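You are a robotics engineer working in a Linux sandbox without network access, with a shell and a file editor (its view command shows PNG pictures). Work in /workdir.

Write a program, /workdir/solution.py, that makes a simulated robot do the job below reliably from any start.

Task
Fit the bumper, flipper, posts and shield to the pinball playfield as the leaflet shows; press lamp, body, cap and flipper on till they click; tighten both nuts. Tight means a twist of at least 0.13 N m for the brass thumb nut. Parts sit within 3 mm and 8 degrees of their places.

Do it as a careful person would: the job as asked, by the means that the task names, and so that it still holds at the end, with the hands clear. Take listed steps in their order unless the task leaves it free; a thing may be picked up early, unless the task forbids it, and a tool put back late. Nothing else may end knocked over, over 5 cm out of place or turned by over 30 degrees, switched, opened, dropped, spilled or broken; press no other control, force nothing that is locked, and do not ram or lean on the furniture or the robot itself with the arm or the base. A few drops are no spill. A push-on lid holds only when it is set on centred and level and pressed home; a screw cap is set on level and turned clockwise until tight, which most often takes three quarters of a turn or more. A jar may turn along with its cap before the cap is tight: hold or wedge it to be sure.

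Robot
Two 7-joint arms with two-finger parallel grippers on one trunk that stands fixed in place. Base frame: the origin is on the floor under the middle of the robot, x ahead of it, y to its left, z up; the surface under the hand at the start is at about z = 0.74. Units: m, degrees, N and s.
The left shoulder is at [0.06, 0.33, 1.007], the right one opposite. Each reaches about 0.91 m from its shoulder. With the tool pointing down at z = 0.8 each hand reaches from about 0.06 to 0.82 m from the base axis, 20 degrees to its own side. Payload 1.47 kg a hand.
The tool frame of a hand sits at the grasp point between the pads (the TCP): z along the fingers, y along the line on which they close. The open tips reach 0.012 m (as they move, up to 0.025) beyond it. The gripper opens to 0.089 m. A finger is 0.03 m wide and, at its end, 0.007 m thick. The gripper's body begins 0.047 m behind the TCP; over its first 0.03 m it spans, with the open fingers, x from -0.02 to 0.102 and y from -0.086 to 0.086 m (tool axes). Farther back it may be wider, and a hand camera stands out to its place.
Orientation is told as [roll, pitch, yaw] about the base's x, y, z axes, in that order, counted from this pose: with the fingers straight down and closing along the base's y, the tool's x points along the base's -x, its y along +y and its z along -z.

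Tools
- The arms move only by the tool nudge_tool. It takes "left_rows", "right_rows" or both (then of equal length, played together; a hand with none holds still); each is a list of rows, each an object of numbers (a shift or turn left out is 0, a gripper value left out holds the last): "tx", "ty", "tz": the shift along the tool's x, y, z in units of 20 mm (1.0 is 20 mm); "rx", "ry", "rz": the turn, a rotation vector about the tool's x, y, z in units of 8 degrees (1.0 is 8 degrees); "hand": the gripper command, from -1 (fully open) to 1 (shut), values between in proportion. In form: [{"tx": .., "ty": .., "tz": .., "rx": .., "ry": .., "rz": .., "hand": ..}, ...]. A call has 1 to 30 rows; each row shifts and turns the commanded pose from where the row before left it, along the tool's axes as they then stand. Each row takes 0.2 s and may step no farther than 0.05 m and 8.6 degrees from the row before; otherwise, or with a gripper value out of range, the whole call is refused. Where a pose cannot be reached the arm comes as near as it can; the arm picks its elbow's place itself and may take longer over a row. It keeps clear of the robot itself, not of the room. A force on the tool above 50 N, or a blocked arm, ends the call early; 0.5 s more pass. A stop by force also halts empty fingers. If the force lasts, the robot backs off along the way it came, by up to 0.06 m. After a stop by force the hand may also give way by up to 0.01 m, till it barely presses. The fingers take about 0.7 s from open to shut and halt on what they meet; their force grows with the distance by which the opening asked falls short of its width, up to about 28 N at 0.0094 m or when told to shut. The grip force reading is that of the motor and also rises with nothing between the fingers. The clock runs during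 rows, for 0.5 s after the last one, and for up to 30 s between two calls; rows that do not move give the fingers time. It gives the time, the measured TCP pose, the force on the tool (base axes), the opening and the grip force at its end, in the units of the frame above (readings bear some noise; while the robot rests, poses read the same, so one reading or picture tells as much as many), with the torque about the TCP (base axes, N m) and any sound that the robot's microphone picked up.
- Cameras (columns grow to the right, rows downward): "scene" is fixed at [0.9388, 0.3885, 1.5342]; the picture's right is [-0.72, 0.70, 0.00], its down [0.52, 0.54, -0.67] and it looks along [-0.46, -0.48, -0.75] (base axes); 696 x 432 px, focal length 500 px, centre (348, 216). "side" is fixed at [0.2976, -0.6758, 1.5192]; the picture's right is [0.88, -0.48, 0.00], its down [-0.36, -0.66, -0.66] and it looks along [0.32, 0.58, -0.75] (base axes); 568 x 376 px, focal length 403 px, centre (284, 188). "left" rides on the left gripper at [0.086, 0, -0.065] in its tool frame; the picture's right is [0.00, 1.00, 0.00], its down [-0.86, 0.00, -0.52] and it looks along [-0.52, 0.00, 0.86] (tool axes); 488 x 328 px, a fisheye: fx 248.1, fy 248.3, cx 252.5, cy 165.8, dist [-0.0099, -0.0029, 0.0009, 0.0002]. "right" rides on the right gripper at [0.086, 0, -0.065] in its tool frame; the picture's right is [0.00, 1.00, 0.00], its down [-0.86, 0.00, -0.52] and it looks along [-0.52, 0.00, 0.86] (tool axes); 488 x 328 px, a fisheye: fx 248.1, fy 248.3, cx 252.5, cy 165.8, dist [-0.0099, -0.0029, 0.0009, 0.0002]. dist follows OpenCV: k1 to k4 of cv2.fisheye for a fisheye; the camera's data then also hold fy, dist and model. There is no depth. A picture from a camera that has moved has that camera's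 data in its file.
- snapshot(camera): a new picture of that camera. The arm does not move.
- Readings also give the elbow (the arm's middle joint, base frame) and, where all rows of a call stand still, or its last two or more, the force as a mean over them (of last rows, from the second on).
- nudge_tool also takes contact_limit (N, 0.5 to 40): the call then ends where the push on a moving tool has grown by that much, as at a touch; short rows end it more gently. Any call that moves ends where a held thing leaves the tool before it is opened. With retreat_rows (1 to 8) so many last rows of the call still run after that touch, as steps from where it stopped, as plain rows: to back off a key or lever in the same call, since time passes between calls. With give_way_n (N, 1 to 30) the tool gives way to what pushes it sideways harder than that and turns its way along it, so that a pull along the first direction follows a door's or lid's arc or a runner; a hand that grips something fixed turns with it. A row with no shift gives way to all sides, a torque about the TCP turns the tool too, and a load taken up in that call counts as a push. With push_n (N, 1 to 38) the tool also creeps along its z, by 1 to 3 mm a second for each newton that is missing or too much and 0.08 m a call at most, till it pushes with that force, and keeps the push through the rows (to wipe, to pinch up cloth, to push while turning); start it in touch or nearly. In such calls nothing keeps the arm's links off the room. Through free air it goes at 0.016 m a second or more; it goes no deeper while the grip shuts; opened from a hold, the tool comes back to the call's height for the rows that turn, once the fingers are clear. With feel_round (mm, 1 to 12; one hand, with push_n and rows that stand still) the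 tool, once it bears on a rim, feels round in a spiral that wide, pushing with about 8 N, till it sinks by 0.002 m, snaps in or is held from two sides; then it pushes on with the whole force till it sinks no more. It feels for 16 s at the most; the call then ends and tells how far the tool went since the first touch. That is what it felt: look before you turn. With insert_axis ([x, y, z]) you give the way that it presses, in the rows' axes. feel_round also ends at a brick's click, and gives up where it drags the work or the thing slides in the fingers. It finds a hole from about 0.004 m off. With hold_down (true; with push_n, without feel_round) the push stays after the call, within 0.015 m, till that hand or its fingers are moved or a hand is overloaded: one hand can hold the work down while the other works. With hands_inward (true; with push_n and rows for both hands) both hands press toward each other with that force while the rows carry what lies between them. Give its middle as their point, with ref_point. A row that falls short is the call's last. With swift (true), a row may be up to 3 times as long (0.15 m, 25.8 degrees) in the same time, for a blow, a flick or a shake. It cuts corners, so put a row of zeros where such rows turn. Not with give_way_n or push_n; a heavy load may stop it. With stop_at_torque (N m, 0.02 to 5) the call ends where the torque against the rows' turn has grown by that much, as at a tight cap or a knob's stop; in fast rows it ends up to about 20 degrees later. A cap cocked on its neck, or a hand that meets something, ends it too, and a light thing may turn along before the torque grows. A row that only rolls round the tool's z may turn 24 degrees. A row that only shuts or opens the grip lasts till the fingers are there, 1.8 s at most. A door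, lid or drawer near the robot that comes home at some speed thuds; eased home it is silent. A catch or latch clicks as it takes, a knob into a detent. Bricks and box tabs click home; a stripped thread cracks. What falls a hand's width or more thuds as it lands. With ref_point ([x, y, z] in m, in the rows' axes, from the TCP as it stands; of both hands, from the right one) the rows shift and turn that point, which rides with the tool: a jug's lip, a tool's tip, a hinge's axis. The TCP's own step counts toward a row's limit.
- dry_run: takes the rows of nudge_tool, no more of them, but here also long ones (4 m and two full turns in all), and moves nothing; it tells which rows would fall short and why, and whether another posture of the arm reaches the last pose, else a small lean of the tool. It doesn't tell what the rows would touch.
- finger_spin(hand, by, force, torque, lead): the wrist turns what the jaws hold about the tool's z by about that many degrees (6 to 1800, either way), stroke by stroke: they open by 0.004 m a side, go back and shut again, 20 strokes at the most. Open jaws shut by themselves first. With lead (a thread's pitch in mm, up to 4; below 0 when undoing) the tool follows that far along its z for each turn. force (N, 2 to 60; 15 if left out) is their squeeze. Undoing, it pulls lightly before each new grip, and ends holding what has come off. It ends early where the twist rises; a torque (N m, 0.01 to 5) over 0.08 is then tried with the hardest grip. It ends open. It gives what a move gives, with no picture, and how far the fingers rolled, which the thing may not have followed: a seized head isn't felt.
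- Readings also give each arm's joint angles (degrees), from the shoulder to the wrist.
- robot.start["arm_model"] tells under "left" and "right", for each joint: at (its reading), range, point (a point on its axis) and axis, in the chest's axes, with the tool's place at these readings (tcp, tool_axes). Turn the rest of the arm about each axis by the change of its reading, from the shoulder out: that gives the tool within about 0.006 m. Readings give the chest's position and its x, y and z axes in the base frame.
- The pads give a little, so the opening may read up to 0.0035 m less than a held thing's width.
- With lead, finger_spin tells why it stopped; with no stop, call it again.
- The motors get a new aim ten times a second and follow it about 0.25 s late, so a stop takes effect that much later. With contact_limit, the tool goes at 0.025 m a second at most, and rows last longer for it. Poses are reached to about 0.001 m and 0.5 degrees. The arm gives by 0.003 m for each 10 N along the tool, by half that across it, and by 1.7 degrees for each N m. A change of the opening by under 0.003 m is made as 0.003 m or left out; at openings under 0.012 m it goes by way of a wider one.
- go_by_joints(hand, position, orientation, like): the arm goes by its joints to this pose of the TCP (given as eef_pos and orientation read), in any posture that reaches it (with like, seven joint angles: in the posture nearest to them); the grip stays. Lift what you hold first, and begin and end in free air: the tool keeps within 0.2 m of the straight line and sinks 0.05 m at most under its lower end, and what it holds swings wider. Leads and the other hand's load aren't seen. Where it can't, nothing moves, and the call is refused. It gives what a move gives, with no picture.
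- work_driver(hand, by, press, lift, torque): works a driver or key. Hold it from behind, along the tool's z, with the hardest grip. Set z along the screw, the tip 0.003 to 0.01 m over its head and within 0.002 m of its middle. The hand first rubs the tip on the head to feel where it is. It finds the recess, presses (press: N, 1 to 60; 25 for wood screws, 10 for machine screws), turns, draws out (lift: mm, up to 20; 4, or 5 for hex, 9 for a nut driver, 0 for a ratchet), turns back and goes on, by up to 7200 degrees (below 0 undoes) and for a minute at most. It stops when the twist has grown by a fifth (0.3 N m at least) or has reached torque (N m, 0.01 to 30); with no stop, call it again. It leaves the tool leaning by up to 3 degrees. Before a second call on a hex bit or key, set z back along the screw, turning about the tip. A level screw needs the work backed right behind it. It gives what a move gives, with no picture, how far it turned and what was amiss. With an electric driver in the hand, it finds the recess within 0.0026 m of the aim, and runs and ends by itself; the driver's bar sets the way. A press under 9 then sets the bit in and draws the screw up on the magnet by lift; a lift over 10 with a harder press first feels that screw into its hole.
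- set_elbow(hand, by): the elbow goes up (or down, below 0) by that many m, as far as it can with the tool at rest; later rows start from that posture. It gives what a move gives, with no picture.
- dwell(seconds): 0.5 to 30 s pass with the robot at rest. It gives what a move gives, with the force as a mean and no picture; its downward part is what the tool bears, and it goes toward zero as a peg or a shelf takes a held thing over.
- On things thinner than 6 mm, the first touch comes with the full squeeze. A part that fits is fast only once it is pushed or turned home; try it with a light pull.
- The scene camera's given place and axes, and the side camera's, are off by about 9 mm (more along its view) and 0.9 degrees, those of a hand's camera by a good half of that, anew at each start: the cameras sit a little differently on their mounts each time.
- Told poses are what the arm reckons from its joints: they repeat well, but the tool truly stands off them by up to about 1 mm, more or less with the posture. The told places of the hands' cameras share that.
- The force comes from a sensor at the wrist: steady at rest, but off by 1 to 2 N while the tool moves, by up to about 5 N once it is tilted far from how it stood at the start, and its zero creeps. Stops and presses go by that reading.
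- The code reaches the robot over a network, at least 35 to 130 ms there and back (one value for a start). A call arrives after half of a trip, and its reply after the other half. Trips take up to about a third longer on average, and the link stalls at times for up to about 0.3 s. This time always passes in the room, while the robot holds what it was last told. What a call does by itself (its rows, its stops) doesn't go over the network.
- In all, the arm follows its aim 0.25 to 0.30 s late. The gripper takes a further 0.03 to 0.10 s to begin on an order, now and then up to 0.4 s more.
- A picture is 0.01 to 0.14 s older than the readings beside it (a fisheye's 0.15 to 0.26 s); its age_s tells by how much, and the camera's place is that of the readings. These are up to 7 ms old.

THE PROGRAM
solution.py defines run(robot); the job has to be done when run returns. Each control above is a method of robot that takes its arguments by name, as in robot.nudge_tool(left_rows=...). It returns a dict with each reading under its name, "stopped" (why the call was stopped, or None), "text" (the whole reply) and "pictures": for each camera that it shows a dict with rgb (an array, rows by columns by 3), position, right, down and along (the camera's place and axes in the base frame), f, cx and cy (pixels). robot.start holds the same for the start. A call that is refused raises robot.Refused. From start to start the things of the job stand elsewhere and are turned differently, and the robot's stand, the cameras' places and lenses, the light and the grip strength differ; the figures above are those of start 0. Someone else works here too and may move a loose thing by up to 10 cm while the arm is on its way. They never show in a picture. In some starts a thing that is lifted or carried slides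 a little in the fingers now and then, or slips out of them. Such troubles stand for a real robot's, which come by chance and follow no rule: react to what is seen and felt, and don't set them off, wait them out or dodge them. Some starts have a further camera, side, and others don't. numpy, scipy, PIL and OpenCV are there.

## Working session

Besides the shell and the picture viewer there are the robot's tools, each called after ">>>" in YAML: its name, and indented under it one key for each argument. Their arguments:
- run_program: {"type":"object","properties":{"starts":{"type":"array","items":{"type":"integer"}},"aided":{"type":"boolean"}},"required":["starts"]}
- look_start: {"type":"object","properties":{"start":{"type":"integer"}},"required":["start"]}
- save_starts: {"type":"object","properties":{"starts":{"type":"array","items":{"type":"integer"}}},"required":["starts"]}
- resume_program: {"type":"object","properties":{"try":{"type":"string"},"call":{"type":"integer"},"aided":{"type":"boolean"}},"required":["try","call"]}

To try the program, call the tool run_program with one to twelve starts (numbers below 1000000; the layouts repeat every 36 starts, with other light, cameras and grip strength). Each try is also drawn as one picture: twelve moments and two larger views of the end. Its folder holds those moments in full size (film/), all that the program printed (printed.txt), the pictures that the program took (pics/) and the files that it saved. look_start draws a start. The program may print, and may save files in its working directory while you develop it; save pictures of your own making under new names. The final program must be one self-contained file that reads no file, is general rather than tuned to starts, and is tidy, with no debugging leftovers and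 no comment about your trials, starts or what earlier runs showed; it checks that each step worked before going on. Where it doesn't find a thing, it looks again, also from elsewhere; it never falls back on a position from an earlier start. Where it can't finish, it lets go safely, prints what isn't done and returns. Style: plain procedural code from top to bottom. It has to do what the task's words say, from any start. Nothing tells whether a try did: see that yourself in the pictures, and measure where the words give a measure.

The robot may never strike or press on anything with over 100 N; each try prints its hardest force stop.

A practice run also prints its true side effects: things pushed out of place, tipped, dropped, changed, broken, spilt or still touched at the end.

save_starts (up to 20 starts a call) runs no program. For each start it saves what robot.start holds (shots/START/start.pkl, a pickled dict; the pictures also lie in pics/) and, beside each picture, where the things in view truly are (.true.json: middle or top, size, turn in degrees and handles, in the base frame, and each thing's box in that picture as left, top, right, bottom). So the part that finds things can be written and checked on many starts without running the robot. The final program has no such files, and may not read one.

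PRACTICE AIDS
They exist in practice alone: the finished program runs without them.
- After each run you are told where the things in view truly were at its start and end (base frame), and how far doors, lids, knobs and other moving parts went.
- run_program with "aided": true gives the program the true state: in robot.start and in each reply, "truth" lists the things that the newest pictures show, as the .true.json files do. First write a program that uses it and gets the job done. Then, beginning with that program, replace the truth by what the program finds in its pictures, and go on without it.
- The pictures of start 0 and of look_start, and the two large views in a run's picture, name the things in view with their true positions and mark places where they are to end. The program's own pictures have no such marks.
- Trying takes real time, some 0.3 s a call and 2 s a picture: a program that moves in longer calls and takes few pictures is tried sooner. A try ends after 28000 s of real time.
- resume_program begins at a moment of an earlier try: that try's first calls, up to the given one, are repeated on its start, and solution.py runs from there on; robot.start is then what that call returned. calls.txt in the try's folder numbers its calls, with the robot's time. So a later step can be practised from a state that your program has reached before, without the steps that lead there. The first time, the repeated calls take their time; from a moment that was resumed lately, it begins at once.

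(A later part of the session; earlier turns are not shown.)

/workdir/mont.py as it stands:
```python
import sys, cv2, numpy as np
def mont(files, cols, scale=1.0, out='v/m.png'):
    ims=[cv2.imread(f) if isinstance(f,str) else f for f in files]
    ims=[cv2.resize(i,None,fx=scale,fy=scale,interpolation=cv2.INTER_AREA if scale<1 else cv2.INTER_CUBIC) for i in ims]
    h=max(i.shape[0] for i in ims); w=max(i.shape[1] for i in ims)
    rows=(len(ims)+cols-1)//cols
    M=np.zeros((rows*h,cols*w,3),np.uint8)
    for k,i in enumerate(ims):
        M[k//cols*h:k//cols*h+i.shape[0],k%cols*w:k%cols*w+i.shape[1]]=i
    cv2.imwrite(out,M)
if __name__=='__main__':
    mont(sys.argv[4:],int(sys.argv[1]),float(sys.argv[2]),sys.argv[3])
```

```bash
cd /workdir; ls; wc -l src/*.py; cat mk.sh; cat dev.py; cat lg.sh
```

```text
__pycache__
build.sh
cam.py
core.py
dev.py
exp1.py
kin.py
last.sh
lg.sh
lib0.py
mk.sh
mont.py
pics
runs
shots
show.py
solution.py
src
start0
t1.py
t10.py
t11.py
t12.py
t13.py
t14.py
t15.py
t16.py
t17.py
t18.py
t19.py
t2.py
t20.py
t21.py
t22.py
t23.py
t24.py
t25.py
t26.py
t27.py
t28.py
t29.py
t3.py
t4.py
t5.py
t6.py
t7.py
t8.py
t9.py
tr.py
v
vw.py
  157 src/a_base.py
  180 src/b_arm.py
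  155 src/c_board.py
   27 src/d_calib.py
  186 src/e_shapes.py
  282 src/f_find.py
  117 src/g_room.py
  180 src/h_plan.py
  111 src/i_look.py
  217 src/j_hand.py
   78 src/k_run.py
 1690 total
# development build: one file with the dev hooks in
cd /workdir; ./build.sh
(echo 'import sys; sys.path.insert(0,"/workdir"); import dev'; cat core.py) > solution.py
python3 -m pyflakes core.py 2>/dev/null | grep -Ev "'(note|st|keep|heard|true_offset|checkpoint|begin_dev|end_dev)'"
import sys,pickle,time
sys.path.insert(0,'/workdir')
from core import *
np.set_printoptions(precision=3,suppress=True,linewidth=200)
def save(name,view,/,**k):
    d=dict(vars(view)); d['rgb']=view.rgb.astype(np.uint8); d['clear']=view.clear.astype(np.uint8); d['grain']=None; d['paints']={}; d.update(k)
    pickle.dump(d,open(name+'.pkl','wb'))
def load(f):
    d=pickle.load(open(f,'rb')); d['rgb']=d['rgb'].astype(np.float32); d['clear']=d['clear'].astype(np.float32); d['grain']=None; d['paints']={}; return SimpleNamespace(**d)
def begin(robot):
    job=SimpleNamespace(robot=robot,state=robot.start,settled=False,arms={h:make_arm(robot.start,h) for h in HANDS})
    for a in job.arms.values(): a.aim=tool_now(job,a)
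    return job
def go(job,arm,pose):
    q,ok=solve_joints(arm,pose[None])
    if not ok[0]: print('no ik',pose[:3,3]); return False
    return swing(job,arm,pose,q[0])
def park(job,arm): go(job,arm,tool_pose((0.33,0.5*arm.side,1.08),30*arm.side,0))
def calib(job,arm,board):
    c=board[:3,3]; az=heading(c-arm.shoulder); out=unit((c-arm.shoulder)*(1,1,0))
    views=[]
    for tilts,spins,d in [((5,15,25,35),(-90,0,90),0.13),((35,45,55),(90,0,-90),0.15)]:
        for t in tilts:
            p=tool_pose(c,az,t)@shift(z=-d)
            if solve_joints(arm,(shift(*out*0.02)@p)[None])[1][0]: break
        for s in spins:
            if go(job,arm,p@turn('z',s)):
                views.append(look(job,arm)); save(f'cal_{arm.name}_{len(views)}',views[-1])
    tr=[locate_print(v,board) for v in views]
    print([(int(t.count),round(float(t.share),2)) for t in tr])
    ok=[i for i,t in enumerate(tr) if t.share>0.4]
    arm.mount,b,sw=fit_mount([views[i] for i in ok],[tr[i] for i in ok])
    print(arm.name,'mount',untwist(arm.mount),'board',untwist(b),sw*1000)
    return b
def first_board(job):
    return max((match_print(make_view(job.robot.start['pictures'][h])) for h in HANDS),key=lambda r:r[1])[0]
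def crop(view,c,half,px=380):
    "virtual pinhole looking at c; returns image and a projector"
    c=np.array(c,float); d=unit(c-view.pose[:3,3]); r=unit(np.cross(view.pose[:3,1],d)) if abs(d[2])>0.95 else unit(np.cross(d,UP)); dn=np.cross(d,r)
    g=plane_grid((-half,-half),(half-1e-9,half-1e-9),2*half/px)
    uv=project(view,c+g[...,:1]*r+g[...,1:2]*dn).astype(np.float32)
    im=cv2.remap(view.rgb,uv,None,cv2.INTER_CUBIC).clip(0,255).astype(np.uint8)[...,::-1].copy()
    D=np.linalg.norm(c-view.pose[:3,3])
    def pr(P):
        q=np.asarray(P)-view.pose[:3,3]; s=D/(q@d)
        return np.stack([(q@r*s+half)/(2*half)*px,(q@dn*s+half)/(2*half)*px],-1)
    return im,pr
def dots(im,uv,col=(0,255,0),r=0):
    for u in np.reshape(uv,(-1,2)):
        if np.isfinite(u).all() and abs(u).max()<1e5: cv2.circle(im,(int(round(u[0])),int(round(u[1]))),r,col,-1)
def label(im,t,y=12,col=(255,255,255)): cv2.putText(im,str(t),(3,y),0,.42,(0,0,0),3); cv2.putText(im,str(t),(3,y),0,.42,col)
from mont import mont
import os
def start_no(): return int(os.getcwd().split('start')[-1].split('_')[0])
def elevation(v,T,lo=(-0.02,-0.005),hi=(0.02,0.055),step=0.00015,gamma=0.7,tick=0.005):
    "picture laid on the vertical plane through T's z axis facing the camera"
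    c=apply(inverse(T),v.pose[:3,3]); r=unit(np.cross(UP,c))
    g=plane_grid(lo,hi,step)[::-1]; P=g[...,:1]*r+g[...,1:2]*UP
    im=cv2.remap(v.rgb,project(v,apply(T,P)).astype(np.float32),None,cv2.INTER_CUBIC).clip(0,255); im=(255*(im/255)**gamma).astype(np.uint8)[...,::-1].copy()
    for x in np.arange(np.ceil(lo[0]/tick-1e-6)*tick,hi[0],tick):
        for y in np.arange(np.ceil(lo[1]/tick-1e-6)*tick,hi[1],tick):
            big=abs(round(x/tick))%2==0 and abs(round(y/tick))%2==0
            dots(im,[((x-lo[0])/step,len(g)-1-(y-lo[1])/step)],(0,0,255) if big else (0,255,0),1 if big else 0)
    label(im,f'el {np.degrees(np.arctan2(c[2]-0.02,np.hypot(*c[:2]))):.0f} d {np.linalg.norm(c):.2f}')
    return im
def overlay(v,shape,pose,px=320,half=None,text=None):
    c=apply(pose,(shape.centres.max(0)+shape.centres.min(0))/2); half=half or np.linalg.norm(np.ptp(shape.centres,axis=0))*0.5
    im,pr=crop(v,c,half,px); pts=outline_in(v,shape,pose)[0]; dots(im,pr(apply(pose,pts)),(255,0,255),1)
    if text is not None: label(im,text)
    return im
def tune(make,p0,sets,slack=(3,3,3,5,5,5),rounds=4,sig=1.5):
    "sets: list of [views,pose]; fits shape parameters"
    p=np.array(p0,float)+0.013
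    for it in range(rounds):
        S=make(p); D=[]
        for i in range(len(p)):
            for e in (1e-4,-1e-4):
                q=p.copy(); q[i]+=e; S2=make(q)
                if len(S2.points)==len(S.points): break
            D.append((S2.points-S.points)/e)
        D=np.array(D); E=[]
        for k,st in enumerate(sets):
            st[1]=fit_shape(st[0],S,st[1],slack)[1]
            for v in st[0]:
                ch=seen_edges(S,apply(inverse(st[1]),v.pose[:3,3])); E.append((k,v,D[:,ch],find_shape_edges(v,S,st[1],3 if it<2 else 1.5)))
        def cost(x):
            d=x[:len(p)]; T=[st[1]@twist(x[len(p)+6*k:][:6]) for k,st in enumerate(sets)]
            return np.concatenate([(p+d-p0)/sig,x[len(p):]/3]+[w*soften(2*((project(v,apply(T[k],P+np.tensordot(d,DD,1)))-px)*ac).sum(1)) for k,v,DD,(P,px,ac,w) in E])
        x=least_squares(cost,np.zeros(len(p)+6*len(sets)),method='lm',max_nfev=300).x; p+=x[:len(p)]
        for k,st in enumerate(sets): st[1]=st[1]@twist(x[len(p)+6*k:][:6])
        print(p.round(2),[round(float(np.mean([edge_scores(v,make(p),st[1])[0] for v in st[0]])),3) for st in sets])
    return make(p)
NAMES=dict(spring='skirt spring',skirt='yellow bumper skirt',ring='kicker ring',lamp='orange bumper lamp',body='white bumper body',cap='red bumper cap',flipper='flipper bat',post='green star post',shield='orange slingshot shield',nut='brass thumb nut')
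KIND={v:k for k,v in NAMES.items()}
def truth_poses(t):
    k=KIND[t['name']]; c=t['centre']; y=t['yaw']
    if k=='ring': return [upright(*c,y+a)@turn('x',t['tilt'])@shift(z=-0.022) for a in (0,180)]
    if k=='lamp': return [upright(*c[:2],0.7462,a)@turn('y',89)@shift(z=-0.013) for a in range(0,360,15)]
    if k=='flipper': return [upright(*c[:2],0.74,y)@shift(0.0222,0.0125)@turn('z',210)]
    if k=='shield': return [upright(*c[:2],0.758,y)@shift(0.0063,0.006)]
    return [upright(*c[:2],0.74)]
def good_views(vs,c,n=3):
    def q(v):
        if sample(v.clear,project(v,c+lifted(arc((0,0),0.03,12)[0]))).min()<0.9: return 9
        d=v.pose[:3,3]-c; return np.linalg.norm(d)**2/d[2]
    return [v for v in sorted(vs,key=q)[:n] if q(v)<1]
import glob
def survey_data(s):
    o=pickle.load(open(f'runs/009_start{s}/out.pkl','rb'))
    vs=[load(f) for f in sorted(glob.glob(f'runs/009_start{s}/s_*.pkl'))]
    vs=[v for v in vs if v.pose[1,3]<o['left'][1,3]+0.36]
    vs+=[mounted(v,o['m'+v.hand]) for v in map(load,sorted(glob.glob(f'runs/009_start{s}/cal_*.pkl')))]
    return o,vs
import builtins
def note(*a):
    with open('log.txt','a') as f: print(*[round(float(x),4) if isinstance(x,(float,np.floating)) else x for x in a],file=f)
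builtins.note=note; builtins.save=save
def known_job(robot,s=None):
    "job with offline survey results"
    s=start_no() if s is None else s
    st=pickle.load(open(f'/workdir/shots/{s}/start.pkl','rb'))
    job=pickle.load(open(f'/workdir/v/job{s}.pkl','rb')); o=pickle.load(open(f'/workdir/runs/009_start{s}/out.pkl','rb'))
    job.robot=robot; job.state=robot.start; job.settled=False; job.arms={h:make_arm(st,h) for h in HANDS}; job.clutter=np.zeros((0,3))
    for a in job.arms.values(): a.aim=tool_now(job,a); a.mount=o['m'+a.name]
    job.steps=leaflet_steps()
    for p in job.parts:
        p.placed=False; t=tilt_of(p.pose); t=min(KINDS[p.name].tilts,key=lambda x:abs(x-t))
        p.pose=resting(p.name,apply(p.pose,KINDS[p.name].middle),heading(p.pose[:,0]) if t==0 else heading(p.pose[:,2])+90,t,REST_HEIGHT*(p.name=='shield'))
    return job
def tru(job,cam,names=None):
    r=job.robot.snapshot(camera=cam)
    for t in r.get('truth',[]):
        if names is None or any(n in t['name'] for n in names): note('   truth',t['name'],(apply(inverse(job.board),t['centre'])*1000).round(1),t['yaw'],t['tilt'],(np.array(t['foot_top_z'])-0.774)*1000)
def st(job,arm,tag):
    s=job.state; p=arm.held
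    z=untwist(inverse(job.board)@tool_now(job,arm)@p.in_hand)[:3] if p is not None else apply(inverse(job.board),apply(tool_now(job,arm),(0,0,tip_reach(reading(job,arm,'opening')))))*1000
    note('  ',tag,z.round(1),'F',reading(job,arm,'force'),'op',reading(job,arm,'opening'),[l[:160] if 'force on the tool changed' not in l else 'touch' for l in s['text'].split('\n') if not l.startswith(('left','right','chest','clock'))])
builtins.st=st
def keep(job,tag,view,part=None,**k):
    job.kept=getattr(job,'kept',0)+1
    if part is not None: k.update(name=part.name,part=part.pose)
    save(f'{job.kept:03}_{part.name if part else ""}_{tag}',view,board=getattr(job,'board',None),**k)
builtins.keep=keep; builtins.probe=lambda *a:None
class Tap:
    "counts calls and remembers the newest truth"
    def __init__(s,robot): s.r=robot; s.start=robot.start; s.Refused=robot.Refused; s.truth=robot.start.get('truth',[]); s.n=0
    def __getattr__(s,k):
        def f(**a):
            s.n+=1; r=getattr(s.r,k)(**a)
            if k=='snapshot': s.truth=r.get('truth',[])
            return r
        return f
T0=time.time()
def begin_dev(job): job.robot=Tap(job.robot)
def heard(job):
    l=[l[:110] for l in job.state['text'].split('\n') if l.startswith('heard') and 'snap' not in l or l.startswith('stopped') and 'as much as was asked' not in l and 'it sank' not in l]
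    if l: note('   !!',job.robot.n,l)
BOX={'flipper':apply(inverse(shift(0.0222,0.0125)@turn('z',210)),(0,0,0.011)),'shield':(-0.0063,-0.006,0.0015),'ring':(0,0,0.022),'spring':(0,0,0.0045)}
def true_offset(job,name,pose,about):
    c=apply(pose,BOX.get(name,(0,0,SHAPES[name].points[:,2].max()/2)))
    T=[t for t in job.robot.truth if t['name']==NAMES[name]]
    if not T: return ''
    t=min(T,key=lambda t:np.linalg.norm(t['centre']-c)); return f"true {((t['centre']-c)@about[:3,:3]*1e3).round(1)} tilt {t['tilt']}"
def checkpoint(job):
    d={k:v for k,v in vars(job).items() if k not in('robot','state')}
    pickle.dump(d,open(f'job_{job.robot.n:03}.pk','wb'))
def end_dev(job):
    note('END',[s.name for s in job.steps if not s.done],'clock',job.state['clock'],'real',round(time.time()-T0),'cpu',round(time.process_time()))
_keep=keep
def keep(job,tag,view,part=None,**k): _keep(job,tag,view,part,truth=job.robot.truth,**k)
for f in (begin_dev,heard,true_offset,checkpoint,end_dev,keep): setattr(builtins,f.__name__,f)
# lg.sh N [grep -v pattern]
for d in $(sh /workdir/last.sh ${1:-1}); do echo "== $(basename $d)"; grep -Ev "${2:-^$}" $d/log.txt | sed -E "s/ +/ /g; s/\['touch'\]/T/g; s/ \[\]//; s/\[ /[/g; s/ \]/]/g"; done
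```

```bash
cd /workdir; cat src/a_base.py src/b_arm.py
```

```text
"""Assemble the pinball playfield piece as its leaflet shows.

Lengths are in metres and angles in degrees unless a name says otherwise.
Poses are 4 x 4 matrices in the base frame.
"""
import functools
import itertools
from types import SimpleNamespace

import cv2
import numpy as np
from scipy.ndimage import gaussian_filter1d, maximum_filter1d
from scipy.optimize import least_squares
from scipy.spatial import KDTree
from scipy.spatial.transform import Rotation

MM = 0.001
HANDS = ("left", "right")
TABLE_Z = 0.74
UP = np.array([0.0, 0.0, 1.0])


# ---------------------------------------------------------------- geometry

def unit(v):
    v = np.asarray(v, float)
    return v / (np.linalg.norm(v, axis=-1, keepdims=True) + 1e-12)


def frame(position=(0, 0, 0), rotation=np.eye(3)):
    pose = np.eye(4)
    pose[:3, :3] = rotation
    pose[:3, 3] = position
    return pose


def shift(x=0.0, y=0.0, z=0.0):
    return frame((x, y, z))


def turn(axis, degrees):
    return frame(rotation=Rotation.from_euler(axis, degrees, degrees=True).as_matrix())


def twist(x):
    """The pose given by a shift in millimetres and a rotation vector in degrees."""
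    return frame(np.asarray(x[:3]) * MM, Rotation.from_rotvec(np.radians(x[3:6])).as_matrix())


def untwist(pose):
    return np.r_[pose[:3, 3] / MM, np.degrees(Rotation.from_matrix(pose[:3, :3]).as_rotvec())]


def inverse(pose):
    return frame(-pose[:3, 3] @ pose[:3, :3], pose[:3, :3].T)


def apply(pose, points):
    """Carries points by one pose, or by each of a stack of poses."""
    return np.asarray(points) @ np.swapaxes(pose[..., :3, :3], -1, -2) + (
        pose[:3, 3] if pose.ndim == 2 else pose[:, None, :3, 3])


def heading(v):
    return np.degrees(np.arctan2(v[1], v[0]))


def wrap(degrees):
    return (degrees + 180) % 360 - 180


def upright(x, y, z, yaw=0.0):
    return shift(x, y, z) @ turn("z", yaw)


def arc(centre, radius, count, start=0.0, end=360.0):
    """Points on a circular arc in the plane and their outward normals."""
    angles = np.radians(start + (end - start) * (np.arange(count) + 0.5) / count)
    normals = np.c_[np.cos(angles), np.sin(angles)]
    return np.asarray(centre) + radius * normals, normals


def rounded_outline(centres, radii, step):
    """Points and normals round the hull of circles that are listed anticlockwise."""
    centres = np.array(centres, float)
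    count = len(centres)
    sides = []
    for i in range(count):
        span = centres[(i + 1) % count] - centres[i]
        taper = (radii[i] - radii[(i + 1) % count]) / np.linalg.norm(span)
        sides.append(heading(span) - np.degrees(np.arccos(taper)))
    pieces = []
    for i in range(count):
        sweep = (sides[i] - sides[i - 1]) % 360
        pieces.append(arc(centres[i], radii[i], int(np.radians(sweep) * radii[i] / step) + 1,
                          sides[i - 1], sides[i - 1] + sweep))
        normal = np.array([np.cos(np.radians(sides[i])), np.sin(np.radians(sides[i]))])
        first = centres[i] + radii[i] * normal
        last = centres[(i + 1) % count] + radii[(i + 1) % count] * normal
        points = np.linspace(first, last, int(np.linalg.norm(last - first) / step) + 2)
        pieces.append((points, np.tile(normal, (len(points), 1))))
    return np.vstack([p for p, _ in pieces]), np.vstack([n for _, n in pieces])


def lifted(points, z=0.0):
    return np.c_[points, np.full(len(points), z)]


# ---------------------------------------------------------------- cameras

def make_view(picture):
    axes = np.array([picture["right"], picture["down"], picture["along"]]).T
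    told = frame(picture["position"], Rotation.from_matrix(axes).as_matrix())
    return SimpleNamespace(
        rgb=np.asarray(picture["rgb"], np.float32), told=told, pose=told,
        focus=np.array([picture["f"], picture.get("fy", picture["f"])]),
        centre=np.array([picture["cx"], picture["cy"]]), dist=picture.get("dist"),
        clear=np.ones(picture["rgb"].shape[:2], np.float32), grain=None, paints={}, hand=None)


def to_pixels(view, local):
    """Pixels of points that are given in the camera's own frame."""
    if view.dist is None:
        scale = 1 / np.maximum(local[..., 2], 1e-3)
    else:
        radius = np.hypot(local[..., 0], local[..., 1]) + 1e-12
        angle = np.arctan2(radius, local[..., 2])
        square = np.minimum(angle * angle, 2.0)
        k = view.dist
        scale = angle * (1 + square * (k[0] + square * (k[1] + square * (k[2] + square * k[3])))) / radius
    return view.centre + view.focus * local[..., :2] * scale[..., None]


def project(view, points):
    return to_pixels(view, (np.asarray(points) - view.pose[:3, 3]) @ view.pose[:3, :3])


def sample(image, pixels):
    """Bilinear values of an image at pixels of any array shape; zero outside it."""
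    flat = np.ascontiguousarray(pixels, np.float32).reshape(-1, 2)
    padded = np.zeros((-(-len(flat) // 512) * 512, 2), np.float32)
    padded[:len(flat)] = flat
    values = cv2.remap(image, padded.reshape(-1, 512, 2), None, cv2.INTER_LINEAR)
    return values.reshape(len(padded), -1)[:len(flat)].reshape(pixels.shape[:-1] + image.shape[2:])


def plane_grid(low, high, step, z=0.0):
    """Points of a level grid; rows run along y and columns along x."""
    x, y = np.meshgrid(np.arange(low[0], high[0], step), np.arange(low[1], high[1], step))
    return np.stack([x, y, np.full_like(x, z)], -1)


def flatten(view, grid, blur=0.0):
    """The picture laid onto a grid of points, and where it shows the grid."""
    pixels = project(view, grid)
    rgb = cv2.GaussianBlur(view.rgb, (0, 0), blur) if blur else view.rgb
    return sample(rgb, pixels), sample(view.clear, pixels) > 0.9


# ---------------------------------------------------------------- kinematics

TOOL_DOWN = np.diag([-1.0, 1.0, -1.0, 1.0])
CAMERA_IN_TOOL = shift(0.0864, 0, -0.064) @ turn("y", -31.1) @ turn("z", 90)
FULL_OPENING = 0.0885


def make_arm(start, hand):
    model = {key: np.array(value, float) for key, value in start["arm_model"][hand].items()}
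    chest = np.array(start["chest position"])
    return SimpleNamespace(
        name=hand, side=1 if hand == "left" else -1, at=model["at"], limits=model["range"],
        points=model["point"] + chest, axes=unit(model["axis"]), shoulder=model["point"][0] + chest,
        home=frame(model["tcp"] + chest, Rotation.from_matrix(model["tool_axes"].T).as_matrix()),
        mount=np.eye(4), aim=None, held=None)


def forward(arm, joints):
    """Tool poses, joint places and joint axes for a stack of joint angles."""
    carried = np.tile(np.eye(4), (len(joints), 1, 1))
    places, axes = [], []
    for i, (point, axis) in enumerate(zip(arm.points, arm.axes)):
        places.append(carried[:, :3, :3] @ point + carried[:, :3, 3])
        axes.append(carried[:, :3, :3] @ axis)
        link = np.tile(np.eye(4), (len(joints), 1, 1))
        link[:, :3, :3] = Rotation.from_rotvec(np.radians(joints[:, i] - arm.at[i])[:, None] * axis).as_matrix()
        link[:, :3, 3] = point - link[:, :3, :3] @ point
        carried = carried @ link
    return carried @ arm.home, np.stack(places, 1), np.stack(axes, 1)


def solve_joints(arm, poses, seed=None):
    """Elbow-up joint angles for a stack of tool poses, and which poses they reach."""
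    if seed is None:
        wrist = poses[:, :3, 3] - 0.25 * poses[:, :3, 2] - arm.shoulder
        joints = np.tile([0.0, 15, 0, 115, 0, 70, 0], (len(poses), 1))
        joints[:, 0] = -arm.side * heading(wrist.T)
        rest = np.swapaxes(forward(arm, joints)[0], 1, 2)[:, :3, :3] @ poses[:, :3, :3]
        joints[:, 6] = -arm.side * heading((rest[:, 0, 0] + rest[:, 1, 1], rest[:, 1, 0] - rest[:, 0, 1]))
    else:
        joints = np.array(np.broadcast_to(seed, (len(poses), 7)), float)
    freedom = np.array([1, 1, 0.5, 1, 1, 1, 1])
    for _ in range(25):
        tool, places, axes = forward(arm, joints)
        spin = Rotation.from_matrix(poses[:, :3, :3] @ np.swapaxes(tool[:, :3, :3], 1, 2)).as_rotvec()
        error = np.c_[poses[:, :3, 3] - tool[:, :3, 3], 0.2 * spin]
        rates = np.concatenate([np.cross(axes, tool[:, None, :3, 3] - places), 0.2 * axes], 2) * freedom[:, None]
        pull = np.linalg.solve(np.swapaxes(rates, 1, 2) @ rates + 1e-4 * np.eye(6), error[..., None])
        step = np.degrees((rates @ pull)[..., 0] * freedom)
        joints += step * np.minimum(1, 20 / (abs(step).max(1, keepdims=True) + 1e-9))
        if seed is None:
            joints[:, 6] = wrap(joints[:, 6])
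        joints = np.clip(joints, arm.limits[:, 0] + 3, arm.limits[:, 1] - 3)
    return joints, np.linalg.norm(error, axis=1) < 0.0005


def tool_pose(position, azimuth, tilt=0.0, spin=0.0):
    """A hand with its camera toward the azimuth, its fingers swung that way by tilt, then rolled by spin."""
    return upright(*position, azimuth) @ turn("y", -tilt) @ turn("x", 180) @ turn("z", spin)


def tip_reach(opening):
    """How far the fingertips stand beyond the tool point at an opening."""
    return np.interp(opening / MM, (0, 15, 30, 45, 60, 75, 89), (24.4, 25.1, 24.8, 23.4, 20.9, 17.2, 12)) * MM


def hand_boxes(opening):
    """The hand as boxes (low corner, high corner) in the tool frame; the first eight are its fingers."""
    pad, tip = opening / 2 / MM, tip_reach(opening) / MM
    finger = np.array([[(-15, pad, tip - 7), (15, pad + 7, tip)],
                       [(-15, pad, tip - 40), (15, pad + 14, tip - 7)],
                       [(-15, pad + 2, tip - 55), (15, pad + 24, tip - 40)],
                       [(-12, pad + 2, -80), (12, min(pad + 48, 86), tip - 52)]])
    body = [[(-30, -54, -190), (38, 54, -45)], [(-56, -17, -120), (-30, 17, -82)], [(38, -15, -125), (106, 15, -55)]]
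    return np.sort(np.concatenate([finger, finger * (1, -1, 1), body]), 1) * MM


def box_points(low, high, step):
    """Points all over the faces of a box."""
    lines = [np.linspace(a, b, int((b - a) / step) + 2) for a, b in zip(low, high)]
    points = np.stack(np.meshgrid(*lines), -1).reshape(-1, 3)
    return points[((points == low) | (points == high)).any(1)]


# ---------------------------------------------------------------- moving

def reading(job, arm, name):
    return np.array(job.state[f"{arm.name}_{name}"], float)


def gap_now(job, arm):
    return float(reading(job, arm, "opening"))


def tool_now(job, arm):
    return shift(*reading(job, arm, "eef_pos")) @ turn("xyz", reading(job, arm, "orientation")) @ TOOL_DOWN


def rows_between(start, end, step, turn_step=8.0):
    """Rows for nudge_tool along a straight line with an even turn."""
    change = untwist(inverse(start) @ end)
    count = int(max(np.linalg.norm(change[:3]) * MM / step, np.linalg.norm(change[3:]) / turn_step) - 1e-6) + 1
    rows = []
    for i in range(count):
        ahead = change[:3] @ twist(change * i / count)[:3, :3]
        rows.append(dict(zip(("tx", "ty", "tz", "rx", "ry", "rz"),
                             map(float, np.r_[ahead / 20, change[3:] / 8] / count))))
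    return rows


def nudge(job, arm, rows, **options):
    job.state = job.robot.nudge_tool(**{f"{arm.name}_rows": rows}, **options)
    job.settled = False
    job.clicked |= "snap" in job.state["text"] or "click" in job.state["text"]
    heard(job) #dev
    return job.state["stopped"]


def glide(job, arm, pose, step=0.02, **options):
    """Moves the tool straight to a pose; gives the reason if it was stopped."""
    rows = rows_between(arm.aim, pose, step)
    stopped = None
    while rows and not stopped:
        stopped = nudge(job, arm, rows[:30], **options)
        rows = rows[30:]
    arm.aim = tool_now(job, arm) if stopped else pose
    return stopped


def swing(job, arm, pose, joints):
    """Goes to a pose by the joints; False if the robot won't."""
    angles = Rotation.from_matrix((pose @ TOOL_DOWN)[:3, :3]).as_euler("xyz", degrees=True)
    try:
        job.state = job.robot.go_by_joints(hand=arm.name, position=pose[:3, 3].tolist(),
                                           orientation=angles.tolist(), like=joints.tolist())
    except job.robot.Refused:
        note("   refused", reading(job, arm, "joint angles"), joints.round()) #dev
        return False
    job.settled = False
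    heard(job) #dev
    arm.aim = tool_now(job, arm) if job.state["stopped"] else pose
    return not job.state["stopped"]


def set_opening(job, arm, width):
    nudge(job, arm, [{"hand": float(np.clip(1 - 2 * (width + 0.0005) / 0.089, -1, 1))}])


def settle(job):
    if not job.settled:
        job.state = job.robot.dwell(seconds=0.5)
        job.settled = True


def look(job, arm):
    """A picture from a hand at rest, with the camera's corrected place."""
    settle(job)
    return hand_view(job, arm, job.robot.snapshot(camera=arm.name)["pictures"][arm.name])


def hand_view(job, arm, picture):
    view = make_view(picture)
    view.hand, view.tool, view.opening = arm.name, tool_now(job, arm), gap_now(job, arm)
    return mounted(view, arm.mount)


def mounted(view, mount, fingers=True):
    """Gives a hand's view its camera's true place and blanks the lens's rim and the hand itself."""
    view.pose = view.told @ mount
    covered = cv2.morphologyEx(np.uint8(view.rgb.max(-1) < 14), cv2.MORPH_OPEN, np.ones((9, 9)))
    covered[:, 80:-80] = 0
    covered = cv2.dilate(covered, np.ones((7, 7)))
    covered[302:] = 1
    for low, high in hand_boxes(view.opening)[:8 * fingers]:
        pixels = project(view, apply(view.tool, box_points(low, high, 0.02)))
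        cv2.fillConvexPoly(covered, cv2.convexHull(np.int32(pixels.round())), 1)
    view.clear, view.grain = np.float32(1 - covered), None
    return view
```

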